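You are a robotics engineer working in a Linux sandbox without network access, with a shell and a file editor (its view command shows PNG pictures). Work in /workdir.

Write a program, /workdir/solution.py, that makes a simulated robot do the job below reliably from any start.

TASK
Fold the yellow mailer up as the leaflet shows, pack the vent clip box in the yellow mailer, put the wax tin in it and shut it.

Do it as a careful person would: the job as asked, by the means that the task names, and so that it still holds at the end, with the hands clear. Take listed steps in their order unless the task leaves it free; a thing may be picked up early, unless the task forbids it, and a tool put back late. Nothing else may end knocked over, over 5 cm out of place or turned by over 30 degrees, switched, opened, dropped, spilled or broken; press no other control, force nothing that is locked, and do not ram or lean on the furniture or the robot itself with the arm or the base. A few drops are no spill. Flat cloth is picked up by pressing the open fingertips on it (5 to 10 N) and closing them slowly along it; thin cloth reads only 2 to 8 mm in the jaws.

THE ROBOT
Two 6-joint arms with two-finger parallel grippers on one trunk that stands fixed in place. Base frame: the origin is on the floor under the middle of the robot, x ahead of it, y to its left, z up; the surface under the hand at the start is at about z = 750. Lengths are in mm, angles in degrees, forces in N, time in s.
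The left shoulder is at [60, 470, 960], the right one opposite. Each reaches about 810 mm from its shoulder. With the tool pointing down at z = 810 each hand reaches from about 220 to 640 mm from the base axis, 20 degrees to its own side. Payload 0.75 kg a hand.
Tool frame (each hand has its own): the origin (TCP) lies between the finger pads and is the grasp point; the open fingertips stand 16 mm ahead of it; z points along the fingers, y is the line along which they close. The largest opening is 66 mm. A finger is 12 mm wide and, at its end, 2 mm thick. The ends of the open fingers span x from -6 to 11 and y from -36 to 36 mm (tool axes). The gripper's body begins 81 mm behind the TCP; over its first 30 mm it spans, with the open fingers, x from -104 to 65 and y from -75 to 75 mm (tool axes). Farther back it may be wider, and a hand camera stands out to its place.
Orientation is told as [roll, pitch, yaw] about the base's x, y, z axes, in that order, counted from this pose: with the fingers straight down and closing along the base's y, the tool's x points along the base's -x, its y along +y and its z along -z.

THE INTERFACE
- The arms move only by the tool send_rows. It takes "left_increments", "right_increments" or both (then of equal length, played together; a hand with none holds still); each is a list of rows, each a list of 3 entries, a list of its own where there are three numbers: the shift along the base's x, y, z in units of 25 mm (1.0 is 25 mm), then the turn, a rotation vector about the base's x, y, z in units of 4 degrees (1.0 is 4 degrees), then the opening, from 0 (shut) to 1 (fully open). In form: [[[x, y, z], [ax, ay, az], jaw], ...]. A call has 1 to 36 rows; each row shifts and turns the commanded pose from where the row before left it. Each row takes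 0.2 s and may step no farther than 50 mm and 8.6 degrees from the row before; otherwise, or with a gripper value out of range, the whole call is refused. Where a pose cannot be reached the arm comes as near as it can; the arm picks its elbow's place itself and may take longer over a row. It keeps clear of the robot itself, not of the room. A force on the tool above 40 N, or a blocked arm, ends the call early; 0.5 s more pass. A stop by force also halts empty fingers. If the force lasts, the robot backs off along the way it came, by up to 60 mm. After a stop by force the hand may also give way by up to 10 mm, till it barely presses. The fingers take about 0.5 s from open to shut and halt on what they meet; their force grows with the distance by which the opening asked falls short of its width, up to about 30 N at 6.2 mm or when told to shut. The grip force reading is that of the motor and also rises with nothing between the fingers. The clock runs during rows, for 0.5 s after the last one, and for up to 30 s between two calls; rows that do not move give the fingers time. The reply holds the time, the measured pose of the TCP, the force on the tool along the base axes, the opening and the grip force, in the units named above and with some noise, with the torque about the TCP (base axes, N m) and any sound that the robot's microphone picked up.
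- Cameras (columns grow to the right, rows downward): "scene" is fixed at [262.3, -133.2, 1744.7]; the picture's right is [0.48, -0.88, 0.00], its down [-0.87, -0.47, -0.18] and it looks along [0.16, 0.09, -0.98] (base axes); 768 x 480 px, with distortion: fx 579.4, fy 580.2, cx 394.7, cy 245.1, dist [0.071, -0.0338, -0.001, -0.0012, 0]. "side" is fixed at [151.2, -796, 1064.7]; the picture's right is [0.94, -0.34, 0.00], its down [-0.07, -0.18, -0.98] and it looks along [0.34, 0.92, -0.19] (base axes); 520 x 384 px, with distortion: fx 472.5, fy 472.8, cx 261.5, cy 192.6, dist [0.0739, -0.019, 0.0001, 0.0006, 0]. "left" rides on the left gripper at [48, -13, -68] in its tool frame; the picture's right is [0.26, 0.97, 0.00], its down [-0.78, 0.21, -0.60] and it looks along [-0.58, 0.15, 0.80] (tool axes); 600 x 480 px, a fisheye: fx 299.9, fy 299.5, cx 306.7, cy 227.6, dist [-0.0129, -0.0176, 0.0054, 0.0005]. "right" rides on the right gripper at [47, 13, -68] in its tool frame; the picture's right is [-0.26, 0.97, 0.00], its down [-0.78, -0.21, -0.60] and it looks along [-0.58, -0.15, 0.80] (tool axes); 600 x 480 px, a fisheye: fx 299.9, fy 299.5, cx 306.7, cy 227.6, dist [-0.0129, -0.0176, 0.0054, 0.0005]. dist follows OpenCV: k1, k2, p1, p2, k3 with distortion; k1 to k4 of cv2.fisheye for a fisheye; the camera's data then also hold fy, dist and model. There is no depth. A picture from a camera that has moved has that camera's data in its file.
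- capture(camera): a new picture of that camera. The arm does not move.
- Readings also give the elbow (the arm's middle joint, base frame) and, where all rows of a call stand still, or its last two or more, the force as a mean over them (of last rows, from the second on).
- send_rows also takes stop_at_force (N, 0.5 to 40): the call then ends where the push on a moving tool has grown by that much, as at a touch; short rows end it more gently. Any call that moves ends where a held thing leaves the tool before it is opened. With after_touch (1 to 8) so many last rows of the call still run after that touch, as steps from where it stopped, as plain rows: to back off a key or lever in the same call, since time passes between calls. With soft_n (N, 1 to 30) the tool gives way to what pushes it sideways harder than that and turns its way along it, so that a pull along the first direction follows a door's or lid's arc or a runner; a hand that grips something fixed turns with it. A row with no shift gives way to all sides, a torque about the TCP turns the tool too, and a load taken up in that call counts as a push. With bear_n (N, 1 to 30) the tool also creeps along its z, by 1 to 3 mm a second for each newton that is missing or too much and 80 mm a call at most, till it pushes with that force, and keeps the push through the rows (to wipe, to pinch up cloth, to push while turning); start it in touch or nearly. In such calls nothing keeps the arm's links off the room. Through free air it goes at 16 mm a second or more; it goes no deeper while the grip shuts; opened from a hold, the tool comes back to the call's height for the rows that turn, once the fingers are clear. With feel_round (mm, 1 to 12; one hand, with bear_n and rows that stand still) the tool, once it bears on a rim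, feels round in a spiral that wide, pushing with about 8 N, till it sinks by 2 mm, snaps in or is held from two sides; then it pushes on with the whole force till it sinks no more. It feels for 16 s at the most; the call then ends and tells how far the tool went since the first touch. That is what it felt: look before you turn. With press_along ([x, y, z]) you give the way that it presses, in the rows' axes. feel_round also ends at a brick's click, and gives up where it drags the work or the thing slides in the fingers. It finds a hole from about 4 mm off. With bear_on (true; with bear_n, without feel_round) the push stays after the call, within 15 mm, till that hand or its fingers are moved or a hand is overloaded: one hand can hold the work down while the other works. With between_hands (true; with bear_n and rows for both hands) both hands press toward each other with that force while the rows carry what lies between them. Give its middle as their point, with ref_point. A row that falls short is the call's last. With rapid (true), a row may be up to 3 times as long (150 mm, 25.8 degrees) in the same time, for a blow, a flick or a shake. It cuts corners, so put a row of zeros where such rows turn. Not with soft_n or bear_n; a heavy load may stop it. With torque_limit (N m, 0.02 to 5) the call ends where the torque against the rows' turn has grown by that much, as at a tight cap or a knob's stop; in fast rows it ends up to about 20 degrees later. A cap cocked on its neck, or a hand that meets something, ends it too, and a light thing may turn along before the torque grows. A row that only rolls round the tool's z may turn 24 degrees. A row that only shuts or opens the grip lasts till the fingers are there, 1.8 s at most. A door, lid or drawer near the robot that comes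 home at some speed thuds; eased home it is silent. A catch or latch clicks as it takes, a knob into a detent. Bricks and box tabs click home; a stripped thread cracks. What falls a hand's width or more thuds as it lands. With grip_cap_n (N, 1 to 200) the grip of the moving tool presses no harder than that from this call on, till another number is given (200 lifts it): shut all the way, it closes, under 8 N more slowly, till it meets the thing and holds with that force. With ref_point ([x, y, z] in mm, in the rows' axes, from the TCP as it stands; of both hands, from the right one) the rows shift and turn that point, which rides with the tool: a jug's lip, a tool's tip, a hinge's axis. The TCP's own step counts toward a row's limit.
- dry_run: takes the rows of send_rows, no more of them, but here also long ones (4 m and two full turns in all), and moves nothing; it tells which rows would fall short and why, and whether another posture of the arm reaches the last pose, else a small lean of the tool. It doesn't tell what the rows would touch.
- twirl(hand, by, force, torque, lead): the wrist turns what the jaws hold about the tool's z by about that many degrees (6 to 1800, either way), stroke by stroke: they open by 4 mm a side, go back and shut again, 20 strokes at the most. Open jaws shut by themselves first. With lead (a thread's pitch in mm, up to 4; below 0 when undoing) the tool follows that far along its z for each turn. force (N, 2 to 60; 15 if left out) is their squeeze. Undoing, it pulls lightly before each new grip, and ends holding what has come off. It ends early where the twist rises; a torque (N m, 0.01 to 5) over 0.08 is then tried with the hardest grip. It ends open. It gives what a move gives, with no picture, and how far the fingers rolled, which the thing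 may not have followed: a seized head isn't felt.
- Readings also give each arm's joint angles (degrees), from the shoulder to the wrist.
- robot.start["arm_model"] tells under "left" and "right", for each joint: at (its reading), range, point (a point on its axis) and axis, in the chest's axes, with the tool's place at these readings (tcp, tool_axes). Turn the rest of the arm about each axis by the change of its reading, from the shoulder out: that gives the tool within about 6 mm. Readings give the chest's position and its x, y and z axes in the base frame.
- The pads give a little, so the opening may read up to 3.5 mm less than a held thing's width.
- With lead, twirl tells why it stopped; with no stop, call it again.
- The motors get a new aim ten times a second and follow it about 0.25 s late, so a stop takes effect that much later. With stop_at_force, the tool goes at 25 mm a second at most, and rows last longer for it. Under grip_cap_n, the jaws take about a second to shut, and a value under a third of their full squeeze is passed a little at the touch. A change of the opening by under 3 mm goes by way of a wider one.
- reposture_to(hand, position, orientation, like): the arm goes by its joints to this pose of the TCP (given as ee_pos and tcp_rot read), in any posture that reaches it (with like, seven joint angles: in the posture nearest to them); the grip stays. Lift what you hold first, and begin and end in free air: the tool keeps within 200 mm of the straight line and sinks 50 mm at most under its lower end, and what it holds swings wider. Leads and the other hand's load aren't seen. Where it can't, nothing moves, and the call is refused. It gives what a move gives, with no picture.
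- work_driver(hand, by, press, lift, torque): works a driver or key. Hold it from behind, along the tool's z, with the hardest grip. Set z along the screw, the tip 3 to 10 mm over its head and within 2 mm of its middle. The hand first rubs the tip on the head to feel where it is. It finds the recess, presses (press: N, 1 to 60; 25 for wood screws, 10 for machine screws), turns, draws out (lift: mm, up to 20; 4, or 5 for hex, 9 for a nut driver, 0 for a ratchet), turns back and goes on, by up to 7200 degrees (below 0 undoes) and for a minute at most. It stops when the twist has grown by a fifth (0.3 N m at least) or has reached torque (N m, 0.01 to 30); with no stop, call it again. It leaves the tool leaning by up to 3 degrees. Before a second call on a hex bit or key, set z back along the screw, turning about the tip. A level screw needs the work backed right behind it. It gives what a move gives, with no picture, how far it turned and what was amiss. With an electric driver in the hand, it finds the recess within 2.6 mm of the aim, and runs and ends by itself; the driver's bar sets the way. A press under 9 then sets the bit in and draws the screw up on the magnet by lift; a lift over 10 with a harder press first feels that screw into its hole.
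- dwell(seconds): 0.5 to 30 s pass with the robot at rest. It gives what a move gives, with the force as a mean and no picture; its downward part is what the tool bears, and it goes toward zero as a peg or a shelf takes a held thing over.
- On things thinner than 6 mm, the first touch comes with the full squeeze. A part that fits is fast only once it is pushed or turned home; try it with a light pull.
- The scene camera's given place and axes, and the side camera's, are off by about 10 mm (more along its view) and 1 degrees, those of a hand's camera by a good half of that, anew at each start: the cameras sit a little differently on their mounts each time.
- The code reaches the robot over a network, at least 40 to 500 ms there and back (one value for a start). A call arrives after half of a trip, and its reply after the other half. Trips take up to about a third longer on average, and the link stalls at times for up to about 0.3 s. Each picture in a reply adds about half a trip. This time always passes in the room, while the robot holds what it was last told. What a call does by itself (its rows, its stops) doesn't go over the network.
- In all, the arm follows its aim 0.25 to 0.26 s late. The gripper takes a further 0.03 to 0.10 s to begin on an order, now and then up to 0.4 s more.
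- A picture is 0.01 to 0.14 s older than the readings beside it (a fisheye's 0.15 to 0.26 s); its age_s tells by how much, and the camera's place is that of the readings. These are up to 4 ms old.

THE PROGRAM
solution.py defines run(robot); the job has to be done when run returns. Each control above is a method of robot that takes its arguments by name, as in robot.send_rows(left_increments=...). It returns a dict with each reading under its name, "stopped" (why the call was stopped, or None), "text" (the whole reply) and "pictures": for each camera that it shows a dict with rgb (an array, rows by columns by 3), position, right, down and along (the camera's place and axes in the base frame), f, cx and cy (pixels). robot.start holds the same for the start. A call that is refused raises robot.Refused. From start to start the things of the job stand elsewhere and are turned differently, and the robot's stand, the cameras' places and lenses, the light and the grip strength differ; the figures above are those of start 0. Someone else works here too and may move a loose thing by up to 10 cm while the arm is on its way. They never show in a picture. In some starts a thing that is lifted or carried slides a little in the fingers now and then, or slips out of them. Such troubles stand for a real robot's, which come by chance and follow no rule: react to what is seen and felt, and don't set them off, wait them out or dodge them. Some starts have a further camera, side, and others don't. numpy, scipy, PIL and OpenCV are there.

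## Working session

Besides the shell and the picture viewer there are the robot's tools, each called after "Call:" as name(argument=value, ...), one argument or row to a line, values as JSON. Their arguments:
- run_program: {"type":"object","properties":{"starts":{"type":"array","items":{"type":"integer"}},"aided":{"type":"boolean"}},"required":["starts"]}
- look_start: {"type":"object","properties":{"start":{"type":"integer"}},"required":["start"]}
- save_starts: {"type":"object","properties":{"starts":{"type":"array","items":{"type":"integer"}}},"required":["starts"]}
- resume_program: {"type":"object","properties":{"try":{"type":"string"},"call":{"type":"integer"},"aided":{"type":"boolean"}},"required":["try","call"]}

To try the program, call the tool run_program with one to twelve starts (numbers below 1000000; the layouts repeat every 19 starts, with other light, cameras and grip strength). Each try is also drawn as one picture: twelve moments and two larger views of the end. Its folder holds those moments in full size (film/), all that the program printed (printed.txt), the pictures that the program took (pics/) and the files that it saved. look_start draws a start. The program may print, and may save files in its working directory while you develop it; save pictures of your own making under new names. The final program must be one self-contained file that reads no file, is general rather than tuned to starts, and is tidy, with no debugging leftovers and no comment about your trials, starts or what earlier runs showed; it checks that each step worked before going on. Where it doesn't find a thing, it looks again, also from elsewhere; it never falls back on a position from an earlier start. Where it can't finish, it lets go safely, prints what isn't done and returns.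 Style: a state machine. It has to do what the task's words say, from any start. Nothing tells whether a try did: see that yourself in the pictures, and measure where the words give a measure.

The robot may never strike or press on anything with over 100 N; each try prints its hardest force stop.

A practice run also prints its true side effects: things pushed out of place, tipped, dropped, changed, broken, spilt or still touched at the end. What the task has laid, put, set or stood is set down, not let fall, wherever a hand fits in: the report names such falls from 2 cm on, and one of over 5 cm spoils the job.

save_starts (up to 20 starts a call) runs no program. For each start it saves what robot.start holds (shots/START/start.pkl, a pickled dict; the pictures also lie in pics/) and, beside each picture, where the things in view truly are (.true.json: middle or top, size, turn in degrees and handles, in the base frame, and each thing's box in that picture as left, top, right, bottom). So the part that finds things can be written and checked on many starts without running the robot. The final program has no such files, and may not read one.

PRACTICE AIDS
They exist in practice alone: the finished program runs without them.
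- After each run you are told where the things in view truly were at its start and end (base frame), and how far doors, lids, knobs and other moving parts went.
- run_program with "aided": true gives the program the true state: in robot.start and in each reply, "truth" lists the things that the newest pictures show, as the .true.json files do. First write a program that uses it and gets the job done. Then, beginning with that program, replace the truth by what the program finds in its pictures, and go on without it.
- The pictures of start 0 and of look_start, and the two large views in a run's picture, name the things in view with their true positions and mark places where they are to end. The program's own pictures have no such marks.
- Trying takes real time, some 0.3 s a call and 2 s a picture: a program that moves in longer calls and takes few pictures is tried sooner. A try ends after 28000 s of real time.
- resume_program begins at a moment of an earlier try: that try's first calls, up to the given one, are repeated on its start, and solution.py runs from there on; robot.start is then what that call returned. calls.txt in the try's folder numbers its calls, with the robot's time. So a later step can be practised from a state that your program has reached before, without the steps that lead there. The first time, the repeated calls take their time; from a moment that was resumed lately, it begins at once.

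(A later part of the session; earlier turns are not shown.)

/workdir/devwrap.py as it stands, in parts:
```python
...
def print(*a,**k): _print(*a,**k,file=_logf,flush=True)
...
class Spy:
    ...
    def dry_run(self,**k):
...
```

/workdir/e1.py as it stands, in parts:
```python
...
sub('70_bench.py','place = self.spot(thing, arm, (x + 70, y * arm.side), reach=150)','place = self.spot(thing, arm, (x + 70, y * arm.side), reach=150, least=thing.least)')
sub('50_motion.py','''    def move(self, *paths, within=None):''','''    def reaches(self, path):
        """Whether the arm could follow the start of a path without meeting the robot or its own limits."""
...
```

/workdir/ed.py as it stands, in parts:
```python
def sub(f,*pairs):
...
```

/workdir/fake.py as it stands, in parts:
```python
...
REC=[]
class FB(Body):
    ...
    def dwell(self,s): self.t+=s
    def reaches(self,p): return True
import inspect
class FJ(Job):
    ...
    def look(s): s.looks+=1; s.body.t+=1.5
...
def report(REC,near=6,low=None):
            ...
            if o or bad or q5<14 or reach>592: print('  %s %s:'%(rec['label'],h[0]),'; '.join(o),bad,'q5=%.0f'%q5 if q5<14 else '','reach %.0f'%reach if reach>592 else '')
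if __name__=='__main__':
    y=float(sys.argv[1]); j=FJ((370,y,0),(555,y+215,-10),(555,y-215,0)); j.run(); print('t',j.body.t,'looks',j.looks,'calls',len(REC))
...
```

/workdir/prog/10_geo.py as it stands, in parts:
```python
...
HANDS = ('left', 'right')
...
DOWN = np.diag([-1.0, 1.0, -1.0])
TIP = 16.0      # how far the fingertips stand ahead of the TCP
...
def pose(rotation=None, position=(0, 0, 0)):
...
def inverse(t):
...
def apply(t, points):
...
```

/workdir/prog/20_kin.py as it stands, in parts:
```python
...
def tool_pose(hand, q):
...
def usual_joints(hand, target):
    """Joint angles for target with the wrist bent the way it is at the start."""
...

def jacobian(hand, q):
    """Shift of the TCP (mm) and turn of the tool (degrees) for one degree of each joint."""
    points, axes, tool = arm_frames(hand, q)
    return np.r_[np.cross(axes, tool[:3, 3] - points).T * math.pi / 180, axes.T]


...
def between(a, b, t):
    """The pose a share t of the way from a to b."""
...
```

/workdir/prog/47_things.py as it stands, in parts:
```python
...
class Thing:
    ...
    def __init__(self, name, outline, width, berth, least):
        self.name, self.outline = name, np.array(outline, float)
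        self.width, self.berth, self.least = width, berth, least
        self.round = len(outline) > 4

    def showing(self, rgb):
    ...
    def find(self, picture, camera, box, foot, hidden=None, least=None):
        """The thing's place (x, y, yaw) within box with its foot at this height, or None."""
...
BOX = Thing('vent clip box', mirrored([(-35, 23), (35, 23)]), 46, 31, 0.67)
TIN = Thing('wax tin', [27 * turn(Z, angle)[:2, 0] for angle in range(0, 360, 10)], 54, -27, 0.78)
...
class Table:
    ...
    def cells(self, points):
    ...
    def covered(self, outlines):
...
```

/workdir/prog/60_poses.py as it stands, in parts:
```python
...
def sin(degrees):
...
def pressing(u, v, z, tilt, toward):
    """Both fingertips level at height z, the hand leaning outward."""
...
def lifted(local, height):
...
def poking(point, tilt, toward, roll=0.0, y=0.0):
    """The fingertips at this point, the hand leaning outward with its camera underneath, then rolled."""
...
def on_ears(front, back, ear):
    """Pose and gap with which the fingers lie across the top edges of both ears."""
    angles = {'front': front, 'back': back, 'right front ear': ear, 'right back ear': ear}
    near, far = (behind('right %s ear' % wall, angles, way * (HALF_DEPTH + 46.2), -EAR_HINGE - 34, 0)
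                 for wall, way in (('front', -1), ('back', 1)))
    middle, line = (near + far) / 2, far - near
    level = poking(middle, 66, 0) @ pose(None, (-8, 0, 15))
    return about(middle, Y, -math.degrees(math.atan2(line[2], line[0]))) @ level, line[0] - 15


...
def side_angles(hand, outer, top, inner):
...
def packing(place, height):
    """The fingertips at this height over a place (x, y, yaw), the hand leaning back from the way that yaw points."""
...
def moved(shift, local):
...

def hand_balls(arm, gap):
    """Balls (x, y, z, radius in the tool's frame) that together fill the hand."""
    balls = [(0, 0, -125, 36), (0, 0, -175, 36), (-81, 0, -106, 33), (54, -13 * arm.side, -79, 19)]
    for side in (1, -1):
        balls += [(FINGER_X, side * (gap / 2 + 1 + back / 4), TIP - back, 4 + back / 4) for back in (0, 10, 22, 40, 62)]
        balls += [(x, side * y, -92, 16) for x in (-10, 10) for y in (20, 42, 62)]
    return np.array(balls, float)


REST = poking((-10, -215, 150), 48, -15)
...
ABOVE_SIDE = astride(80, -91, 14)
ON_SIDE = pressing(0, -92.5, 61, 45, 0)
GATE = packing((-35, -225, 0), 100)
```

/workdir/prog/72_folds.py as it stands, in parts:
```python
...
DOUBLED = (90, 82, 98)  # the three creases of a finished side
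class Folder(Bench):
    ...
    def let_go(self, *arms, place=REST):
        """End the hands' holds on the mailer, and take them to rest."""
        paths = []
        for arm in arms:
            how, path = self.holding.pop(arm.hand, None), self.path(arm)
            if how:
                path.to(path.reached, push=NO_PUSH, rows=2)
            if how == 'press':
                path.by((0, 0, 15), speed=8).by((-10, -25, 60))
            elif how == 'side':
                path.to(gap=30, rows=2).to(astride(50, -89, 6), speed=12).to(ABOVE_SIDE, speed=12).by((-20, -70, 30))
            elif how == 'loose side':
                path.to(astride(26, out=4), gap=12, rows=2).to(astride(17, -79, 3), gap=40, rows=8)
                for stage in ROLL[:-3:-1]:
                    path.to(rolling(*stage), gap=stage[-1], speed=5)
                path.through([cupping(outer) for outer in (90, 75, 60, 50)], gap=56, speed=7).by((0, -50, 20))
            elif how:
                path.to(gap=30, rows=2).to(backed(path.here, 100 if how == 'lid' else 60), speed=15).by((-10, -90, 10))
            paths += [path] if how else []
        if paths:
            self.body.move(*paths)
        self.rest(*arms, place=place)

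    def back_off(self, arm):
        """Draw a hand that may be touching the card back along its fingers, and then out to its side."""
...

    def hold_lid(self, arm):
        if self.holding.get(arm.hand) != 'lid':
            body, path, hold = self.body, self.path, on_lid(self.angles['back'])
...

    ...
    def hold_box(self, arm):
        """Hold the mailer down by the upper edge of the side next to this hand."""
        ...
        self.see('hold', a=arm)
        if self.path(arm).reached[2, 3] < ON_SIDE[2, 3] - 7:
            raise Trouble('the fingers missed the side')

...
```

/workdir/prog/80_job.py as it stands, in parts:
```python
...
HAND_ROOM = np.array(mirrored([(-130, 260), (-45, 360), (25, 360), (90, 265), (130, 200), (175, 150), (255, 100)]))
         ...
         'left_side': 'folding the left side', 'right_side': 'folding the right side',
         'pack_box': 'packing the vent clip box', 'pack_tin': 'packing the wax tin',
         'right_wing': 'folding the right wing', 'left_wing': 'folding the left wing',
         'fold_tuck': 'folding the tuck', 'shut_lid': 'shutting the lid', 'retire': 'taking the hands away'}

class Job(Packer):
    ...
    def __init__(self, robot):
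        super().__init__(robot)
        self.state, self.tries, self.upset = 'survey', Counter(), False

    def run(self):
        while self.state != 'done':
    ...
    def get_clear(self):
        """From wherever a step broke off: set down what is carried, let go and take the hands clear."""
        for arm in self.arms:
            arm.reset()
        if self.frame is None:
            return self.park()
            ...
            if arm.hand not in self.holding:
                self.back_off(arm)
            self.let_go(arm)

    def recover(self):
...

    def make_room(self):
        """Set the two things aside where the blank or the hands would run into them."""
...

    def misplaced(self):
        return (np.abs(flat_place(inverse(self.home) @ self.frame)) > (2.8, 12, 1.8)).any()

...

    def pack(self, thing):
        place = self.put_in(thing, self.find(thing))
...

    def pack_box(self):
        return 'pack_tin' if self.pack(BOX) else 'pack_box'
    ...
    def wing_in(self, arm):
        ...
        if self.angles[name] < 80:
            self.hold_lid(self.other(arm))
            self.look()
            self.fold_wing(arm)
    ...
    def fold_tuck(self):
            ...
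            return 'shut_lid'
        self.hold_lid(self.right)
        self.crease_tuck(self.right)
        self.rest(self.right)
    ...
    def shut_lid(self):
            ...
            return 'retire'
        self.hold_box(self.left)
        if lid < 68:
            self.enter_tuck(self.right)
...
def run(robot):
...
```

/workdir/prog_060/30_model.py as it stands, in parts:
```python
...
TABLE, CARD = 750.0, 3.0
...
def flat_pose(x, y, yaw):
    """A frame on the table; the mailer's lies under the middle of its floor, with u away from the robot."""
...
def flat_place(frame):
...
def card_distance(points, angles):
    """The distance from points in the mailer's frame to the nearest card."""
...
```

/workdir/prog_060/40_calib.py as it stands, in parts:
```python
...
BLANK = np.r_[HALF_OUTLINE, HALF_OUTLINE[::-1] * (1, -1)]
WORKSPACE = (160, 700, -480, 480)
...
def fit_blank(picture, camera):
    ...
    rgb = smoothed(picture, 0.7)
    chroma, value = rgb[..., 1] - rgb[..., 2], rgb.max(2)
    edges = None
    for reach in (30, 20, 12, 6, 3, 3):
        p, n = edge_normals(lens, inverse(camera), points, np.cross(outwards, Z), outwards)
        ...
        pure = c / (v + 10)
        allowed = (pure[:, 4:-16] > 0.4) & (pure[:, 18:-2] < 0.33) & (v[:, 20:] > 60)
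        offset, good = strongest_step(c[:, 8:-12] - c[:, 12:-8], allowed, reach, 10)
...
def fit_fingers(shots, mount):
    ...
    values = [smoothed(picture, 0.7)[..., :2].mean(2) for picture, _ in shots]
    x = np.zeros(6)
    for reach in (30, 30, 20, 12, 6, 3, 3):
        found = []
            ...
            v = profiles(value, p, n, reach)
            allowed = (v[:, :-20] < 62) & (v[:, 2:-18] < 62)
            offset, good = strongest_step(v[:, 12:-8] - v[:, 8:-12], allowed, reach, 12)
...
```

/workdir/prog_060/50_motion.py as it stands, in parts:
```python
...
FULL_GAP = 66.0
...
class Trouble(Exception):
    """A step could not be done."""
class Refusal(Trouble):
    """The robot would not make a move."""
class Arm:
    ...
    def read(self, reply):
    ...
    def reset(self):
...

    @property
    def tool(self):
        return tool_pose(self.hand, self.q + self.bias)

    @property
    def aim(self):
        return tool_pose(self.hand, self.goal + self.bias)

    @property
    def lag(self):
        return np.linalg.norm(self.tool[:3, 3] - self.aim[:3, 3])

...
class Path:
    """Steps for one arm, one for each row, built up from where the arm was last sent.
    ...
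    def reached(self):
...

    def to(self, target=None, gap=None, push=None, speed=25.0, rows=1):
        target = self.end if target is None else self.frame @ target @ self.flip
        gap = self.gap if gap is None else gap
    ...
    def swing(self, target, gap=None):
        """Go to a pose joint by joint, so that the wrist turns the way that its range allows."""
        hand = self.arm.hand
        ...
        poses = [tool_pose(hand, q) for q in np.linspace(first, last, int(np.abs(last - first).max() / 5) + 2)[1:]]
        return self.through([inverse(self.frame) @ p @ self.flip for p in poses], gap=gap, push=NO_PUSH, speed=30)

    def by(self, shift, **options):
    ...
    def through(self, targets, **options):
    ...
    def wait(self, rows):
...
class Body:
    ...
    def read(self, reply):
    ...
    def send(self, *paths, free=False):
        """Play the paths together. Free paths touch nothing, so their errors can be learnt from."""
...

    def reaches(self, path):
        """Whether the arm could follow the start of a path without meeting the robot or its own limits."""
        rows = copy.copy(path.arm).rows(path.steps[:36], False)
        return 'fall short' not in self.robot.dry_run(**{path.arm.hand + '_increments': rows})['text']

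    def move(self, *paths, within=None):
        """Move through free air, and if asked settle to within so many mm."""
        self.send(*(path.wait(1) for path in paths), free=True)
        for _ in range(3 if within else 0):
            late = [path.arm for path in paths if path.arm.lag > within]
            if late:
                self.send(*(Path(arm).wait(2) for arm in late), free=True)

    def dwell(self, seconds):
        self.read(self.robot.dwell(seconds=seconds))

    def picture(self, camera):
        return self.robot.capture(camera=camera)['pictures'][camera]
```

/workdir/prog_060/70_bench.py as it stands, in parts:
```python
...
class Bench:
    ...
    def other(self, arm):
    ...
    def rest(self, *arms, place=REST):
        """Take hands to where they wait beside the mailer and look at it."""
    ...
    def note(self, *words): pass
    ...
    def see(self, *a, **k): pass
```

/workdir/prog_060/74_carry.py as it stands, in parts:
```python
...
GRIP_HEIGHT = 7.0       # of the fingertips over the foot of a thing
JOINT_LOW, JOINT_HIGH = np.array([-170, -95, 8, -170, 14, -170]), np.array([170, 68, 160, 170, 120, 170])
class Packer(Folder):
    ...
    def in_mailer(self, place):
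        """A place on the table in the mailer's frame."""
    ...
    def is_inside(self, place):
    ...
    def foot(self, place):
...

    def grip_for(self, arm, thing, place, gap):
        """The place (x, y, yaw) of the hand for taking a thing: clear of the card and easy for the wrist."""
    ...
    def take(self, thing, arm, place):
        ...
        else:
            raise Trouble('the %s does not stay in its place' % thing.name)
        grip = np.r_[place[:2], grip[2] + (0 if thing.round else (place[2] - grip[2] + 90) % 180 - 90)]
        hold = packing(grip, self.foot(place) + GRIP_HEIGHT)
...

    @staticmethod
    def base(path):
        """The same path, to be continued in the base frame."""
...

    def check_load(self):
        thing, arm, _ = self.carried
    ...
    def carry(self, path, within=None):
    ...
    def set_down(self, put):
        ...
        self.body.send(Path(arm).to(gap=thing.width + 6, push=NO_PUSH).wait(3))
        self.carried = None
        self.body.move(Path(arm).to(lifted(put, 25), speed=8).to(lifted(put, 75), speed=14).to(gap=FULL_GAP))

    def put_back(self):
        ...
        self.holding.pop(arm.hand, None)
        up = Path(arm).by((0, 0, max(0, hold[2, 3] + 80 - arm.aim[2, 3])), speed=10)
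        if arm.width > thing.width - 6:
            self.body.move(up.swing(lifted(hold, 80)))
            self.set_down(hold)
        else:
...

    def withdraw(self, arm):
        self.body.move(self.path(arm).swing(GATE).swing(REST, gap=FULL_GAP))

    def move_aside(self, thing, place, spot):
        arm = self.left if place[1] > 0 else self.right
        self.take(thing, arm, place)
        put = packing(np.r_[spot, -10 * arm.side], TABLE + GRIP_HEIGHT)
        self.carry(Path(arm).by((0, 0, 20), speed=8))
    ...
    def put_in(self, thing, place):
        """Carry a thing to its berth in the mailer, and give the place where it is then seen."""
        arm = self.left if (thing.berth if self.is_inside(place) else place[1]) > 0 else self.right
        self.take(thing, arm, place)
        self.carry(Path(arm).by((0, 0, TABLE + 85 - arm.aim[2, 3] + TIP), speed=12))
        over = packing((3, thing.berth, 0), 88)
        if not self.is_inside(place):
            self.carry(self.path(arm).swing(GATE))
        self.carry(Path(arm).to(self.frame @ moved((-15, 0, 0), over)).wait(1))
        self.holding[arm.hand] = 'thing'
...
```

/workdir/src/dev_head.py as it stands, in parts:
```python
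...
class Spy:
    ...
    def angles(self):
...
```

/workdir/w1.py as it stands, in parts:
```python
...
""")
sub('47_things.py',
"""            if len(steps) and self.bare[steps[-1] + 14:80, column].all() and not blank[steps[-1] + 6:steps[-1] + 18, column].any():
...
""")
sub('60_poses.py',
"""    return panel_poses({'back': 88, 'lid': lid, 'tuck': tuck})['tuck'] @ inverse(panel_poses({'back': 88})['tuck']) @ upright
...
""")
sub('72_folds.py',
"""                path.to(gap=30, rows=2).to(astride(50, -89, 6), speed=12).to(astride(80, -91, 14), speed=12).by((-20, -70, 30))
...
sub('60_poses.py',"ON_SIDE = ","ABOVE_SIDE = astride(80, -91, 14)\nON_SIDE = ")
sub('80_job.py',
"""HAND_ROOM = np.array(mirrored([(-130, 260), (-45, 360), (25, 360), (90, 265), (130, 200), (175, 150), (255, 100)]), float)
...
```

```bash
cd /workdir && cat > w2.py <<'EOF'
from ed import *
sub('40_calib.py',
"""    chroma, value = rgb[..., 1] - rgb[..., 2], rgb.max(2)
    edges = None
""","""    chroma, value = rgb[..., 1] - rgb[..., 2], rgb.max(2)
    dark, edges = 0.31 * np.percentile(value, 80), None
""",
"(v[:, 20:] > 60)","(v[:, 20:] > dark)",
"""    x = np.zeros(6)
    for reach in (30, 30, 20, 12, 6, 3, 3):""","""    dark, x = 0.36 * np.percentile(values, 80), np.zeros(6)
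    for reach in (30, 30, 20, 12, 6, 3, 3):""",
"(v[:, :-20] < 62) & (v[:, 2:-18] < 62)","(v[:, :-20] < dark) & (v[:, 2:-18] < dark)")

sub('20_kin.py',
"""def jacobian(hand, q):""",'''def sweep(hand, start, end):
    """Tool poses from start to end, joint by joint, so that the wrist turns the way that its range allows."""
    first, last = usual_joints(hand, start), usual_joints(hand, end)
    return [tool_pose(hand, q) for q in np.linspace(first, last, int(np.abs(last - first).max() / 5) + 2)[1:]]


def jacobian(hand, q):''')
between('50_motion.py','        """Go to a pose joint by joint','        return self.through([inverse',
'''        """Go to a pose joint by joint."""
        poses = sweep(self.arm.hand, self.end, self.frame @ target @ self.flip)
''')
between('50_motion.py','    def reaches(self','    def move(self',
'''    def reaches(self, path):
        """Whether the arm could follow the start of a path, also if that lay a little nearer to the robot."""
        steps = [(pose(None, (-3, 0, 0)) @ target, gap, push) for target, gap, push in path.steps[:36]]
        rows = copy.copy(path.arm).rows(steps, False)
        return 'fall short' not in self.robot.dry_run(**{path.arm.hand + '_increments': rows})['text']

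    def unwind(self, arm):
        """If the wrist has flipped over, take the arm back to its usual posture, high above the table."""
        if np.abs(arm.q - usual_joints(arm.hand, tool_pose(arm.hand, arm.q))).max() > 45:
            position = [330, 300 * arm.side, 1080]
            like = np.insert(usual_joints(arm.hand, pose(DOWN, position)), 2, 0).tolist()
            try:
                self.read(self.robot.reposture_to(hand=arm.hand, position=position, orientation=[0, 0, 0], like=like))
            except self.robot.Refused as refusal:
                raise Refusal('a move was refused (%s)' % refusal)
            arm.reset()

''')
sub('60_poses.py',"ON_SIDE = pressing(0, -92.5, 61, 45, 0)","ON_SIDE = pressing(0, -87, 61, 66, 0)\nAT_SIDE = poking((0, -98, 30), 55, 0)\nAT_FRONT = poking((-50, -70, 24), 50, -30)")

sub('72_folds.py',
"""    def hold_lid(self, arm):""",'''    def shove_aside(self, arm, distance):
        """Push the mailer away from this hand by its side."""
        body, path = self.body, self.path
        body.move(path(arm).swing(moved((0, -60, 40), AT_SIDE), gap=60).to(moved((0, -12, 0), AT_SIDE)))
        shift = (0, distance, 0)
        body.move(path(arm).to(moved(shift, AT_SIDE), speed=7).wait(1).by((0, -50, 30)))
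        self.frame = self.frame @ pose(None, np.multiply(shift, -arm.side))
        self.rest(arm)

    def shove_back(self, distance):
        """Push the mailer by its front wall with both hands, till it stands square this far behind its place."""
        body, path, beside = self.body, self.path, moved((-12, -70, 15), AT_FRONT)
        body.move(*(path(arm).swing(beside, gap=0).to(moved((-10, 0, 0), AT_FRONT), speed=15) for arm in self.arms))
        body.move(*(path(arm).to(AT_FRONT, speed=5) for arm in self.arms))
        self.frame = flat_pose(self.home[0, 3] + distance, self.frame[1, 3], 0)
        body.move(*(path(arm).to(AT_FRONT, speed=4, rows=3).wait(2) for arm in self.arms))
        body.move(*(path(arm).by((-12, 0, 0), speed=8).to(beside) for arm in self.arms))
        self.rest(*self.arms)

    def hold_lid(self, arm):''',
"""        if self.path(arm).reached[2, 3] < ON_SIDE[2, 3] - 7:
""","""        if self.path(arm).reached[2, 3] < ON_SIDE[2, 3] - 5:
""")

between('74_carry.py','    def grip_for(self','        else:\n            raise Trouble(\'the %s does not stay',
'''    def arm_for(self, place):
        return self.left if place[1] > 0 else self.right

    def grip_for(self, arm, thing, place, frame, *starts):
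        """The hand's place (x, y, yaw) for taking a thing, and how far the hand then keeps from the card (mm).

        The hand comes from beside the mailer, which stands at frame, or from any of the other starts.
        """
        balls, gate = hand_balls(arm, thing.gap), self.path(arm).placed(GATE)

        def room(tool):
            poses = [lifted(tool, up) for up in (0, 15, 30, 50, 75)]
            poses += [t for start in (gate, *starts) for t in sweep(arm.hand, start, lifted(tool, 100))]
            points = np.array([apply(inverse(frame) @ t, balls[:, :3]) for t in poses])
            return (card_distance(points, self.angles) - balls[:, 3])[points[..., 2] > 15].min()

        def rating(yaw):
            tool = packing((place[0], place[1], yaw), self.foot(place) + GRIP_HEIGHT)
            q, clear = usual_joints(arm.hand, tool), room(tool)
            strain = np.maximum(np.maximum(JOINT_LOW - q, q - JOINT_HIGH), 0).sum()
            strain += np.linalg.norm(tool_pose(arm.hand, q)[:3, 3] - tool[:3, 3])
            return abs(yaw + 10 * arm.side) + 25 * max(0, 12 - clear) + 30 * strain, yaw, clear

        yaws = range(-100, 101, 10) if thing.round else [place[2] + k * 180 for k in (-1, 0, 1)]
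        _, yaw, clear = min(rating(yaw) for yaw in yaws if abs(yaw) <= 115)
        return np.r_[place[:2], yaw], clear

    def is_crowded(self, thing, place, frame):
        """Whether a thing on the table lies too near to a mailer at frame for a hand to get at it."""
        return not self.is_inside(place) and self.grip_for(self.arm_for(place), thing, place, frame)[1] < 8

    def take(self, thing, arm, place):
        """Pick a thing up, after a last look from just above it."""
        body, gap = self.body, thing.gap
        for k in range(4):
            grip, clear = self.grip_for(arm, thing, place, self.frame, *([arm.aim] if k else []))
            if k and clear < 4 and not self.is_inside(place):
                self.withdraw(arm)
                raise Trouble('the %s now lies too near to the mailer' % thing.name)
            hold = packing(grip, self.foot(place) + GRIP_HEIGHT)
            hover = lifted(hold, 75 if self.is_inside(place) else 50)
            way = Path(arm) if k else self.path(arm).swing(GATE, gap=FULL_GAP)
            body.move(self.base(way).swing(lifted(hold, 100)).to(hover), within=1.5)
            seen = self.spot(thing, arm, place, self.foot(place))
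            if seen is None:
                self.withdraw(arm)
                raise Trouble('the %s is no longer where it was' % thing.name)
            near, place = np.linalg.norm(seen[:2] - place[:2]) < 12 and abs(sin(seen[2] - place[2])) < 0.2, seen
            if near:
                break
''')
sub('74_carry.py',
"""        self.body.move(self.path(arm).swing(GATE).swing(REST, gap=FULL_GAP))
""","""        rise = max(0, TABLE + 122 - arm.aim[2, 3])
        self.body.move(self.path(arm).by((0, 0, rise)).swing(GATE).swing(REST, gap=FULL_GAP))
""",
"""        arm = self.left if place[1] > 0 else self.right
        self.take(thing, arm, place)
        put =""","""        arm = self.arm_for(place)
        self.take(thing, arm, place)
        put =""",
"arm = self.left if (thing.berth if self.is_inside(place) else place[1]) > 0 else self.right",
"arm = self.arm_for((0, thing.berth) if self.is_inside(place) else place)")
sub('50_motion.py',
"""    def to(self, target=None""","""    def placed(self, local):
        return self.frame @ local @ self.flip

    def to(self, target=None""",
"target = self.end if target is None else self.frame @ target @ self.flip","target = self.end if target is None else self.placed(target)",
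"sweep(self.arm.hand, self.end, self.frame @ target @ self.flip)","sweep(self.arm.hand, self.end, self.placed(target))")
sub('47_things.py',"        self.round = len(outline) > 4\n",
"""        self.round, self.gap = len(outline) > 4, min(66.0, width + 16)
        self.radius = np.linalg.norm(self.outline, axis=1).max()

    def corners(self, frame, scale=1.0):
        return apply(frame, np.c_[scale * self.outline, np.zeros(len(self.outline))])
""")

between('80_job.py','    def make_room(self):','    def misplaced(self):',
'''    def needed_room(self, *frames):
        """For each cell of the table, its distance from where the hands work and the blank lies at these frames."""
        shapes = [(self.home, HAND_ROOM)] + [(frame, BLANK) for frame in frames]
        outlines = [apply(frame, np.c_[shape, np.zeros(len(shape))]) for frame, shape in shapes]
        return self.table.distance(self.table.covered(outlines))

    def set_aside(self, thing, place, needed):
        """Move a thing to a free spot behind the mailer on its own side."""
        table = self.table
        others = [other.corners(flat_pose(*at)) for other, at in self.places.items() if other is not thing]
        room = np.minimum(needed - 10, table.distance(~table.bare | table.covered(others)) - 12)
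        spots = np.argwhere(room > thing.radius - 6) * table.CELL + (WORKSPACE[0], WORKSPACE[2])
        if not len(spots):
            raise Trouble('there is no room for the %s' % thing.name)
        best = apply(self.home, (205, 215 * np.sign(place[1]), 0))[:2]
        spot = spots[np.linalg.norm(spots - best, axis=1).argmin()]
        self.note('aside', thing.name, place, spot)
        self.move_aside(thing, place, spot)

    def make_room(self):
        """Set the two things aside where the blank or the hands would run into them."""
        needed = self.needed_room(*(between(self.frame, self.home, t) for t in np.linspace(0, 1, 12)))
        self.places = {thing: self.find(thing) for thing in (BOX, TIN)}
        for thing, place in self.places.items():
            self.table.bare |= self.table.covered([thing.corners(flat_pose(*place), 1.4)]) > 0
        for thing, place in self.places.items():
            if needed[tuple(self.table.cells(place))] < thing.radius:
                self.set_aside(thing, place, needed)
                return 'make_room'
        return 'place_blank'

''')
between('80_job.py','    def pack(self, thing):','    def pack_box(self):',
'''    def make_way(self, thing, place):
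        """Push the mailer away from a thing that lies too near to it, and set the thing aside."""
        arm = self.arm_for(place)
        for distance in (0, 40, 80, 120):
            if not self.is_crowded(thing, place, self.frame @ pose(None, (0, -distance * arm.side, 0))):
                break
        if distance:
            self.shove_aside(arm, distance + 10)
            self.look()
        self.set_aside(thing, place, self.needed_room(self.home))

    def centre(self):
        """Push the mailer back sideways if it stands well off its place."""
        off = flat_place(inverse(self.home) @ self.frame)[1]
        if abs(off) > 30:
            self.shove_aside(self.left if off > 0 else self.right, abs(off))
            self.look()

    def keep_from_edge(self, least):
        """The mailer creeps toward the table's edge as it is worked on; push it back and square it."""
        u, _, yaw = flat_place(inverse(self.home) @ self.frame)
        if not self.holding and (u < least or abs(yaw) > 12):
            self.shove_back(max(least + 22, u + 100 * abs(sin(yaw))))
            self.look()

    def pack(self, thing):
        place = self.find(thing)
        if self.is_crowded(thing, place, self.home) or self.is_crowded(thing, place, self.frame):
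            self.make_way(thing, place)
            return False
        self.centre()
        self.keep_from_edge(-18)
        place = self.put_in(thing, place)
        self.look()
        if place is None:
            return False
        corners = thing.corners(inverse(self.frame) @ flat_pose(*place))
        self.note('packed', self.in_mailer(place))
        return corners[:, 0].min() > -39 and np.abs(corners[:, 1]).max() < 74

''')
sub('80_job.py',
"""        for arm in self.arms:
            arm.reset()
        if self.frame is None:""","""        if self.frame is None:""",
"""                self.back_off(arm)
""","""                self.back_off(arm)
                self.body.unwind(arm)
""",
"""        self.state, self.tries, self.upset = 'survey', Counter(), False
""","""        self.state, self.tries, self.upset = 'survey', Counter(), False
        self.places = {}
""",
"""            self.hold_lid(self.other(arm))
""","""            self.keep_from_edge(0)
            self.hold_lid(self.other(arm))
""",
"""        self.hold_lid(self.right)
""","""        self.keep_from_edge(0)
        self.hold_lid(self.right)
""",
"""        self.hold_box(self.left)
""","""        self.keep_from_edge(0)
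        self.hold_box(self.left)
""")
EOF
python3 w2.py && python3 final.py /tmp/f.py && sed -i 's/    def reaches(self,p): return True/&\n    def unwind(self,a): pass/' fake.py && cat > n5.py <<'EOF'
import sys; sys.argv=['x','0']
exec(open('fake.py').read().split("if __name__")[0])
def at(state,y,**ang):
    j=FJ((350,y,0),(555,y+215,-10),(555,y-215,0)); j.state=state
    for h in HANDS: j.angles.update({**side_angles(h,*DOUBLED),h+' front ear':90,h+' back ear':90})
    j.angles.update(front=86,back=84,**{k.replace('_',' '):v for k,v in ang.items()}); j.rest(*j.arms); REC.clear(); return j
for y in (-10,30):
    for u,kw in ((-30,dict(tuck=50,left_wing=95,right_wing=95)),(-45,dict(lid=25,tuck=78,left_wing=95,right_wing=95)),(-5,{})):
        print('shove back',y,u); j=at('shut_lid',y,**kw); j.frame=flat_pose(350+u,y,-4); j.keep_from_edge(0); report(REC)
    print('lid at +22',y); j=at('right_wing',y); j.frame=flat_pose(385,y,0); j.run(); report(REC)
    for arm in (0,1):
        print('aside',y,arm); j=at('pack_box',y); j.shove_aside(j.arms[arm],130); j.centre(); report(REC)
j=at('pack_box',0)
for th,sg in ((BOX,1),(TIN,-1)):
  for yaw in ((-10,40,85,-55) if th is BOX else (0,)):
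    print(th.name,yaw)
    for u in (210,170,130,100,70):
        t=time.time(); print(u,' '.join('%4.0f/%3.0f'%(g[2],c) for v in (90,120,150,180,210,250) for g,c in [j.grip_for(j.arm_for((0,sg)),th,np.array([350+u,sg*v,yaw]),j.frame)]),'%.2fs'%((time.time()-t)/6))
EOF
python3 n5.py
```

```text
dupes []
2223 lines
shove back -10 -30
  shut_lid/shove_back l: rail-stand -14@22/65; f+-front 2@22/65; f+-left front ear 2@22/65 q[  63   28  133  178   31 -179] !!  
  shut_lid/shove_back r: rail-stand -17@62/65; cube-stand -14@58/65; motor-stand -1@62/65 q[  68   27  136 -163   33  173] !!  
  shut_lid/shove_back l: rail-stand -12@0/4 q[  61   28  132  176   30 -178] !!  
  shut_lid/shove_back r: rail-stand -17@0/4; cube-stand -2@0/4; motor-stand 1@0/4 q[  66   27  135 -165   32  174] !!  
  shut_lid/shove_back l: rail-stand -6@0/18; f+-left front ear -3@10/18; f+-front -3@10/18 q[  56   30  126  173   26 -176] !!  
  shut_lid/shove_back r: rail-stand -15@0/18; f--right front ear -6@14/18; f--front -6@14/18 q[  54   29  130 -190   29  185] !!  
  shut_lid/shove_back l:  q[  50   22  140  165   32 -174] !!  
  shut_lid/shove_back r:  q[  47   21  143 -198   35  186] !!  
  shut_lid/rest r:  q[  21   -2  138 -284   38  245] !!  
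shove back -10 -45
  shut_lid/shove_back l: rail-stand -16@22/65; cube-stand 1@22/65; motor-stand 3@22/65 q[  65   27  134  182   31 -181] !!  
  shut_lid/shove_back r: cube-stand -27@58/65; rail-stand -21@62/65; f+b-stand -9@60/65 q[  70   25  140 -161   35  173] !!  
  shut_lid/shove_back l: rail-stand -17@0/4; motor-stand 4@0/4; cube-stand 4@0/4 q[  64   27  133  180   31 -180] !!  
  shut_lid/shove_back r: rail-stand -21@0/4; cube-stand -19@0/4; motor-stand -7@0/4   
  shut_lid/shove_back l: rail-stand -16@0/22; f+-left front ear -3@14/22; f+-front -3@14/22 q[  56   30  126  173   26 -176] !!  
  shut_lid/shove_back r: rail-stand -19@0/22; cube-stand -8@0/22; f--right front ear -6@18/22 q[  54   29  130 -190   29  185] !!  
  shut_lid/shove_back l:  q[  50   22  140  165   32 -174] !!  
  shut_lid/shove_back r:  q[  47   21  143 -198   35  186] !!  
  shut_lid/rest r:  q[  21   -2  138 -284   38  245] !!  
shove back -10 -5
  shut_lid/shove_back l: f+-left front ear 4@20/65; f+-front 4@20/65; rail-stand 4@20/65 q[  59   28  130  171   29 -176] !!  
  shut_lid/shove_back r: rail-stand -8@62/65; f--front 4@62/65; f--right front ear 4@62/65 q[  64   27  133 -169   31  175] !!  
  shut_lid/shove_back l:  q[  57   29  129  169   28 -175] !!  
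  shut_lid/shove_back r: rail-stand -6@0/4 q[  62   28  133 -171   30  176] !!  
  shut_lid/shove_back l: f+-front -3@4/12; f+-left front ear -3@4/12; f+-left outer -1@4/12 q[  56   30  126  173   26 -176] !!  
  shut_lid/shove_back r: f--right front ear -6@8/12; f--front -6@8/12; f--right outer -4@8/12 q[  54   29  130 -190   29  185] !!  
  shut_lid/shove_back l:  q[  50   22  140  165   32 -174] !!  
  shut_lid/shove_back r:  q[  47   21  143 -198   35  186] !!  
  shut_lid/rest r:  q[  21   -2  138 -284   38  245] !!  
lid at +22 -10
right_wing left_wing fold_tuck fold_tuck shut_lid shut_lid retire The mailer is folded, packed and shut.
  right_wing/fold_wing r: f+-right wing 4@20/23   
  right_wing/fold_wing r: f+-right wing 4@4/10; f--lid 5@4/10   
  right_wing/let_go l: f+b-tuck -10@0/16; f+-tuck -1@8/16; f+-lid 0@4/16   
  left_wing/fold_wing l: f--left wing 4@20/23   
  left_wing/fold_wing l: f--left wing 4@4/10; f+-lid 5@4/10   
  fold_tuck/crease_tuck r: f-b-tuck -10@0/10; f--tuck -6@4/10; f--lid -3@4/10   
  shut_lid/hold_box l: f+-left wing 2@8/10   
aside -10 0
  pack_box/shove_aside l: cube-left front ear -12@18/26; rail-left wing -12@24/26; rail-lid -12@18/26   
  pack_box/shove_aside r: cube-right front ear -12@18/26; rail-right wing -12@24/26; rail-lid -12@18/26   
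aside -10 1
  pack_box/shove_aside r: cube-right front ear -12@18/26; rail-right wing -12@24/26; rail-lid -12@18/26   
  pack_box/shove_aside l: cube-left front ear -12@18/26; rail-left wing -12@24/26; rail-lid -12@18/26   
shove back 30 -30
  shut_lid/shove_back l: rail-stand -14@22/64; f+-front 2@22/64; f+-left front ear 2@22/64 q[  59   25  140  173   36 -178] !!  
  shut_lid/shove_back r: rail-stand -19@62/64; cube-stand -13@58/64; motor-stand -2@62/64 q[  68   23  140 -163   33  173] !!  
  shut_lid/shove_back l: rail-stand -12@0/4 q[  57   26  139  170   35 -177] !!  
  shut_lid/shove_back r: rail-stand -17@0/4; cube-stand -2@0/4; motor-stand 1@0/4   
  shut_lid/shove_back l: rail-stand -6@0/18; f+-left front ear -3@10/18; f+-front -3@10/18 q[  52   28  133  168   31 -175] !!  
  shut_lid/shove_back r: rail-stand -15@0/18; f--right front ear -6@14/18; f--front -6@14/18 q[  58   32  122 -184   24  182] !!  
  shut_lid/shove_back l:  q[  43   20  146  158   37 -173] !!  
  shut_lid/shove_back r:  q[  52   23  137 -192   30  185] !!  
  shut_lid/rest r:  q[  29    0  135 -281   33  249] !!  
shove back 30 -45
  shut_lid/shove_back l: rail-stand -16@22/63; cube-stand 1@22/63; motor-stand 3@22/63 q[  62   25  142  177   37 -179] !!  
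  shut_lid/shove_back r: cube-stand -27@56/63; rail-stand -21@60/63; f+b-stand -9@58/63 q[  70   21  143 -161   35  173] !!  
  shut_lid/shove_back l: rail-stand -17@0/4; motor-stand 4@0/4; cube-stand 4@0/4 q[  60   25  141  174   36 -178] !!  
  shut_lid/shove_back r: rail-stand -21@0/4; cube-stand -17@0/4; motor-stand -7@0/4   
  shut_lid/shove_back l: rail-stand -16@0/22; f+-left front ear -3@14/22; f+-front -3@14/22 q[  52   28  133  168   31 -175] !!  
  shut_lid/shove_back r: rail-stand -19@0/22; cube-stand -8@0/22; f--right front ear -6@18/22 q[  58   32  122 -184   24  182] !!  
  shut_lid/shove_back l:  q[  43   20  146  158   37 -173] !!  
  shut_lid/shove_back r:  q[  52   23  137 -192   30  185] !!  
  shut_lid/rest r:  q[  29    0  135 -281   33  249] !!  
shove back 30 -5
  shut_lid/shove_back l: f+-front 2@20/64; f+-left front ear 2@20/64; rail-stand 4@20/64 q[  54   26  137  166   34 -175] !!  
  shut_lid/shove_back r: rail-stand -9@62/64; f--front 2@62/64; f--right front ear 2@62/64 q[  65   27  132 -166   29  173] !!  
  shut_lid/shove_back l:  q[  53   27  136  164   33 -174] !!  
  shut_lid/shove_back r: rail-stand -6@0/4   
  shut_lid/shove_back l: f+-front -3@4/12; f+-left front ear -3@4/12; f+-left outer -1@4/12 q[  52   28  133  168   31 -175] !!  
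  shut_lid/shove_back r: f--right front ear -6@8/12; f--front -6@8/12; f--right outer -4@8/12 q[  58   32  122 -184   24  182] !!  
  shut_lid/shove_back l:  q[  43   20  146  158   37 -173] !!  
  shut_lid/shove_back r:  q[  52   23  137 -192   30  185] !!  
  shut_lid/rest r:  q[  29    0  135 -281   33  249] !!  
lid at +22 30
right_wing left_wing fold_tuck fold_tuck shut_lid shut_lid retire The mailer is folded, packed and shut.
  right_wing/fold_wing r: f+-right wing 4@22/24   
  right_wing/fold_wing r: f+-right wing 4@4/10; f--lid 5@4/10   
  right_wing/let_go l: f+b-tuck -10@0/16; f+-tuck -1@8/16; f+-lid 0@4/16   
  left_wing/fold_wing l: f--left wing 4@20/23   
  left_wing/fold_wing l: f--left wing 4@4/10; f+-lid 5@4/10   
  fold_tuck/crease_tuck r: f-b-tuck -10@0/10; f--tuck -6@4/10; f--lid -3@4/10   
  shut_lid/enter_tuck r: f+-tuck 5@22/24   reach 606
  shut_lid/enter_tuck r:    reach 597
aside 30 0
  pack_box/shove_aside l: cube-left front ear -12@18/26; rail-left wing -12@24/26; rail-lid -12@18/26   
  pack_box/shove_aside r: cube-right front ear -12@18/26; rail-right wing -12@24/26; rail-lid -12@18/26   
aside 30 1
  pack_box/shove_aside r: cube-right front ear -12@18/26; rail-right wing -12@24/26; rail-lid -12@18/26   
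  pack_box/shove_aside l: cube-left front ear -12@18/26; rail-left wing -12@24/26; rail-lid -12@18/26   
vent clip box -10
210  -10/ -7  -10/ -4  -10/  0  -10/  6  -10/ 13  -10/ 27 0.02s
170  -10/-32  -10/-25  -10/  0  -10/  8  -10/ 14  -10/ 33 0.01s
130  -10/-18  -10/ -7  -10/ -4  -10/  0  -10/ 13  -10/ 36 0.01s
100  -10/-30  -10/-23  -10/-12  -10/-11  -10/  6  -10/ 45 0.01s
70  -10/-14  -10/-14  -10/-10  -10/ -5  -10/ 16  -10/ 50 0.01s
vent clip box 40
210   40/-26   40/-23   40/-19   40/  3   40/ 16   40/ 22 0.02s
170   40/-32   40/-31   40/-26   40/-12   40/-11   40/ 14 0.02s
130   40/-19   40/-17   40/-17   40/-17   40/-16   40/ 13 0.01s
100   40/-35   40/-31   40/-24   40/-15   40/ 13   40/ 30 0.01s
70   40/-17   40/-16   40/-14   40/-12   40/  1   40/ 29 0.01s
vent clip box 85
210  -95/ -8  -95/ -6  -95/ -0  -95/ 10  -95/ 19  -95/ 33 0.06s
170  -95/ -7  -95/ -7  -95/ -3  -95/ 10  -95/ 23  -95/ 37 0.06s
130  -95/ -8  -95/ -9  -95/ -3  -95/ 11  -95/ 28  -95/ 45 0.06s
100  -95/-19  -95/-11  -95/ -4  -95/ 13  -95/ 33  -95/ 52 0.05s
70  -95/-15  -95/ -7  -95/ -2  -95/ 14  -95/ 37  -95/ 60 0.06s
vent clip box -55
210  -55/ -8  -55/ -6  -55/ -3  -55/  8  -55/ 15  -55/ 31 0.04s
170  -55/ -9  -55/ -8  -55/ -5  -55/ 10  -55/ 19  -55/ 34 0.04s
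130  -55/-15  -55/-12  -55/-10  -55/ 13  -55/ 26  -55/ 42 0.04s
100  -55/-17  -55/-15  -55/-11  -55/ 17  -55/ 32  -55/ 50 0.04s
70  -55/-16  -55/ -6  -55/  4  -55/ 21  -55/ 40  -55/ 59 0.05s
wax tin 0
210   70/ -6    0/ -2    0/  2  100/ 10   10/ 13   10/ 25 0.55s
170   60/ -8   30/ -4   10/ -0   70/  9   10/ 13   10/ 32 0.55s
130   90/ -8   10/ -7    0/ -3   50/ 12   10/ 13   10/ 35 0.48s
100   70/-14  100/ -7   70/ -2   60/ 16   20/ 13   10/ 43 0.46s
70   20/-11   60/ -6   50/  3   50/ 21   10/ 15   10/ 50 0.43s
```

```bash
cd /workdir && cat > w3.py <<'EOF'
from ed import *
sub('60_poses.py',"AT_SIDE = poking((0, -98, 30), 55, 0)\nAT_FRONT = poking((-50, -70, 24), 50, -30)","AT_SIDE = poking((0, -97.5, 38), 52, 0)")
sub('60_poses.py',"""def hand_balls(arm, gap):""",'''def beside(local):
    """A tool pose moved outward till the hand passes clear of the mailer."""
    return moved((0, min(0, GATE[1, 3] - local[1, 3]), 0), local)


def hand_balls(arm, gap):''')
between('72_folds.py','    def shove_aside(self','    def hold_lid(self',
'''    def slide_box(self, goal):
        """Take the folded mailer between both hands by its sides, and slide it to another frame."""
        body, path, apart = self.body, self.path, moved((0, -10, 0), AT_SIDE)
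        body.move(*(path(arm).swing(moved((0, -60, 40), AT_SIDE), gap=56).to(apart) for arm in self.arms), within=2)
        self.holding = dict.fromkeys(HANDS, 'wall')
        body.send(*(path(arm).to(AT_SIDE, speed=4).to(push=(0, 4, 0), rows=2).wait(1) for arm in self.arms))
        self.see('squeezed', a=self.left)
        way = [between(self.frame, goal, t) @ inverse(self.frame) for t in np.linspace(0, 1, 7)[1:]]
        body.send(*(Path(arm).through([step @ arm.aim for step in way], speed=6).wait(2) for arm in self.arms))
        self.frame = goal
        self.see('slid', a=self.left)
        self.let_go(*self.arms)

''')
sub('72_folds.py',"""            elif how == 'side':
""","""            elif how == 'wall':
                path.by((0, -12, 0), speed=6).by((0, -40, 30))
            elif how == 'side':
""","body, path, apart = self.body, self.path, moved((0, -10, 0), AT_SIDE)","body, path, near = self.body, self.path, moved((0, -10, 0), AT_SIDE)","gap=56).to(apart) for","gap=56).to(near) for")
sub('50_motion.py',"""    @property
    def here(self):
        return inverse(self.frame) @ self.end @ self.flip

    @property
    def reached(self):
        return inverse(self.frame) @ self.arm.tool @ self.flip

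    def placed(self, local):
        return self.frame @ local @ self.flip
""","""    def placed(self, local):
        return self.frame @ local @ self.flip

    def local(self, placed):
        return inverse(self.frame) @ placed @ self.flip

    @property
    def here(self):
        return self.local(self.end)

    @property
    def reached(self):
        return self.local(self.arm.tool)
""","self.through([inverse(self.frame) @ p @ self.flip for p in poses], gap=gap","self.through(map(self.local, poses), gap=gap")
sub('74_carry.py',
"""        balls, gate = hand_balls(arm, thing.gap), self.path(arm).placed(GATE)

        def room(tool):
            poses = [lifted(tool, up) for up in (0, 15, 30, 50, 75)]
            poses += [t for start in (gate, *starts) for t in sweep(arm.hand, start, lifted(tool, 100))]
""","""        balls, path = hand_balls(arm, thing.gap), Path(arm, frame)

        def room(tool):
            above = lifted(tool, 100)
            outer = path.placed(beside(path.local(above)))
            poses = [lifted(tool, up) for up in (0, 15, 30, 50, 75)] + sweep(arm.hand, path.placed(GATE), outer)
            poses += [t for start in (outer, *starts) for t in sweep(arm.hand, start, above)]
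""",
"""            way = Path(arm) if k else self.path(arm).swing(GATE, gap=FULL_GAP)
            body.move(self.base(way).swing(lifted(hold, 100)).to(hover), within=1.5)
""","""            way = self.path(arm)
            above = way.local(lifted(hold, 100))
            if not k:
                way.swing(GATE, gap=FULL_GAP).swing(beside(above))
            body.move(way.swing(above).to(way.local(hover)), within=1.5)
""",
"""        rise = max(0, TABLE + 122 - arm.aim[2, 3])
        self.body.move(self.path(arm).by((0, 0, rise)).swing(GATE).swing(REST, gap=FULL_GAP))
""","""        self.body.move(self.to_gate(arm).swing(REST, gap=FULL_GAP))
""",
"""    def withdraw(self, arm):
""",'''    def to_gate(self, arm):
        """The way up from where a hand is, and out round the mailer to its side."""
        way = self.path(arm)
        way.by((0, 0, max(0, 112 - way.here[2, 3])), speed=12)
        return way.swing(beside(way.here)).swing(GATE)

    def withdraw(self, arm):
''',
"""        self.carry(Path(arm).by((0, 0, TABLE + 85 - arm.aim[2, 3] + TIP), speed=12))
        over = packing((3, thing.berth, 0), 88)
        if not self.is_inside(place):
            self.carry(self.path(arm).swing(GATE))
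""","""        self.carry(Path(arm).by((0, 0, 75), speed=12) if self.is_inside(place) else self.to_gate(arm))
        over = packing((3, thing.berth, 0), 88)
""",
"""            self.body.move(up.swing(lifted(hold, 80)))
""","""            way = self.path(arm)
            above = way.local(lifted(hold, 80))
            if apart(way.here, above)[0] > 100:
                way = self.to_gate(arm).swing(beside(above))
            self.body.move(way.swing(above))
""",
"""        up = Path(arm).by((0, 0, max(0, hold[2, 3] + 80 - arm.aim[2, 3])), speed=10)
""","""        self.body.move(Path(arm).by((0, 0, max(0, hold[2, 3] + 80 - arm.aim[2, 3])), speed=10))
""",
"""            self.carried = None
            self.body.move(up.to(gap=FULL_GAP))
""","""            self.carried = None
""")
between('74_carry.py','    @staticmethod\n    def base','    def check_load','')
between('80_job.py','    def make_way(self','        place = self.put_in(thing, place)',
'''    def keep_in_place(self, back):
        """The mailer creeps as it is worked on. If it has gone far, slide it to so many mm behind its place."""
        goal = moved((back, 0, 0), self.home)
        if not self.holding and (np.abs(flat_place(inverse(goal) @ self.frame)) > (18, 25, 9)).any():
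            self.slide_box(goal)
            self.look()

    def make_way(self, thing, place):
        """Slide the mailer away from a thing that lies too near to it, and set the thing aside."""
        if self.is_crowded(thing, place, self.frame):
            goals = [moved((0, -distance * self.arm_for(place).side, 0), self.home) for distance in (40, 70, 100, 120)]
            clear = next((k for k in range(3) if not self.is_crowded(thing, place, goals[k])), 2)
            self.slide_box(goals[clear + 1])
            self.look()
        self.set_aside(thing, place, self.needed_room(self.home))

    def pack(self, thing):
        place = self.find(thing)
        if self.is_crowded(thing, place, self.home) or self.is_crowded(thing, place, self.frame):
            self.make_way(thing, place)
            return False
        if not self.is_inside(place):
            self.keep_in_place(0)
''')
sub('80_job.py','self.keep_from_edge(0)','self.keep_in_place(15)')
EOF
python3 w3.py && python3 final.py /tmp/f.py && python3 - <<'EOF'
s=open('/workdir/n5.py').read()
s=s.replace('j.keep_from_edge(0)','j.keep_in_place(15)').replace('j.shove_aside(j.arms[arm],130); j.centre()','j.slide_box(moved((0,120*(2*arm-1),0),j.home)); j.keep_in_place(0)').replace('flat_pose(385,y,0)','flat_pose(372,y,0)')
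open('/workdir/n5.py','w').write(s)
EOF
python3 n5.py
```

```text
dupes []
2220 lines
shove back -10 -30
shove back -10 -45
shove back -10 -5
  shut_lid/let_go l: f+b-left wing 1@0/7   
  shut_lid/let_go r: f-b-right wing 1@0/7   
lid at +22 -10
right_wing left_wing fold_tuck fold_tuck shut_lid shut_lid retire The mailer is folded, packed and shut.
  right_wing/fold_wing r: f+-right wing 4@20/23   
  right_wing/fold_wing r: f+-right wing 4@4/10; f--lid 5@4/10   
  right_wing/let_go l: f+b-tuck -10@0/16; f+-tuck -1@8/16; f+-lid 0@4/16   
  left_wing/fold_wing l: f--left wing 4@20/23   
  left_wing/fold_wing l: f--left wing 4@4/10; f+-lid 5@4/10   
  fold_tuck/crease_tuck r: f-b-tuck -10@0/10; f--tuck -6@4/10; f--lid -3@4/10   
  shut_lid/hold_box l: f+-left wing 2@8/10   
  shut_lid/enter_tuck r: f+-tuck 5@20/22   
aside -10 0
  pack_box/let_go l: f+b-left wing 1@0/7   
  pack_box/let_go r: f-b-right wing 1@0/7   
  pack_box/let_go l: f+b-left wing 1@0/7   
  pack_box/let_go r: f-b-right wing 1@0/7   
aside -10 1
  pack_box/let_go l: f+b-left wing 1@0/7   
  pack_box/let_go r: f-b-right wing 1@0/7   
  pack_box/let_go l: f+b-left wing 1@0/7   
  pack_box/let_go r: f-b-right wing 1@0/7   
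shove back 30 -30
shove back 30 -45
shove back 30 -5
  shut_lid/let_go l: f+b-left wing 1@0/7   
  shut_lid/let_go r: f-b-right wing 1@0/7   
lid at +22 30
right_wing left_wing fold_tuck fold_tuck shut_lid shut_lid retire The mailer is folded, packed and shut.
  right_wing/fold_wing r: f+-right wing 4@20/23   
  right_wing/fold_wing r: f+-right wing 4@4/10; f--lid 5@4/10   
  right_wing/let_go l: f+b-tuck -10@0/16; f+-tuck -1@8/16; f+-lid 0@4/16   
  left_wing/fold_wing l: f--left wing 4@20/22   
  left_wing/fold_wing l: f--left wing 4@4/10; f+-lid 5@4/10   
  fold_tuck/crease_tuck r: f-b-tuck -10@0/10; f--tuck -6@4/10; f--lid -3@4/10   
  shut_lid/hold_box l: f+-left wing 2@8/10   
  shut_lid/enter_tuck r:    reach 597
aside 30 0
  pack_box/let_go l: f+b-left wing 1@0/7   
  pack_box/let_go r: f-b-right wing 1@0/7   
  pack_box/let_go l: f+b-left wing 1@0/7   
  pack_box/let_go r: f-b-right wing 1@0/7   
aside 30 1
  pack_box/let_go l: f+b-left wing 1@0/7   
  pack_box/let_go r: f-b-right wing 1@0/7   
  pack_box/let_go l: f+b-left wing 1@0/7   
  pack_box/let_go r: f-b-right wing 1@0/7   
vent clip box -10
210  -10/  2  -10/  3  -10/ 18  -10/ 18  -10/ 18  -10/ 27 0.01s
170  -10/-32  -10/-25  -10/  5  -10/ 21  -10/ 21  -10/ 33 0.01s
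130  -10/-12  -10/ -7  -10/ -1  -10/  0  -10/ 13  -10/ 36 0.01s
100  -10/-30  -10/-23  -10/-12  -10/-11  -10/  6  -10/ 45 0.01s
70  -10/-14  -10/-14  -10/-10  -10/ -5  -10/ 16  -10/ 50 0.01s
vent clip box 40
210   40/  7   40/ 18   40/ 18   40/ 18   40/ 18   40/ 22 0.02s
170   40/-20   40/-20   40/-19   40/-12   40/-11   40/ 14 0.01s
130   40/-19   40/-17   40/-17   40/-17   40/-16   40/ 13 0.01s
100   40/-35   40/-31   40/-24   40/-15   40/ 13   40/ 30 0.01s
70   40/-16   40/-16   40/-14   40/-12   40/  1   40/ 29 0.01s
vent clip box 85
210  -95/ 23  -95/ 23  -95/ 23  -95/ 23  -95/ 23  -95/ 33 0.05s
170  -95/ 27  -95/ 27  -95/ 27  -95/ 27  -95/ 27  -95/ 37 0.05s
130  -95/ -5  -95/  6  -95/ 27  -95/ 33  -95/ 33  -95/ 45 0.05s
100   85/-17  -95/-11  -95/ 18  -95/ 35  -95/ 35  -95/ 52 0.05s
70  -95/-15  -95/ -1  -95/  2  -95/ 14  -95/ 39  -95/ 60 0.05s
vent clip box -55
210  -55/ 19  -55/ 19  -55/ 19  -55/ 19  -55/ 19  -55/ 31 0.04s
170  -55/ 16  -55/ 18  -55/ 22  -55/ 24  -55/ 24  -55/ 34 0.04s
130  -55/-15  -55/-12  -55/-10  -55/ 17  -55/ 31  -55/ 42 0.04s
100  -55/-17  -55/-15  -55/-11  -55/ 17  -55/ 37  -55/ 50 0.04s
70  -55/-16  -55/ -6  -55/ 10  -55/ 28  -55/ 44  -55/ 59 0.04s
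wax tin 0
210   30/ 14   20/ 15   10/ 16   10/ 16   10/ 16   10/ 25 0.57s
170   50/ 13   50/ 18   20/ 20   10/ 19   10/ 19   10/ 32 0.53s
130  100/ -2  100/ 10   80/ 13  -10/ 11   10/ 13   10/ 35 0.45s
100   70/-14  100/ -7   90/ 15   60/ 20   20/ 13   10/ 43 0.47s
70   20/-11  100/ -0   60/ 13   50/ 25   10/ 15   10/ 50 0.47s
```

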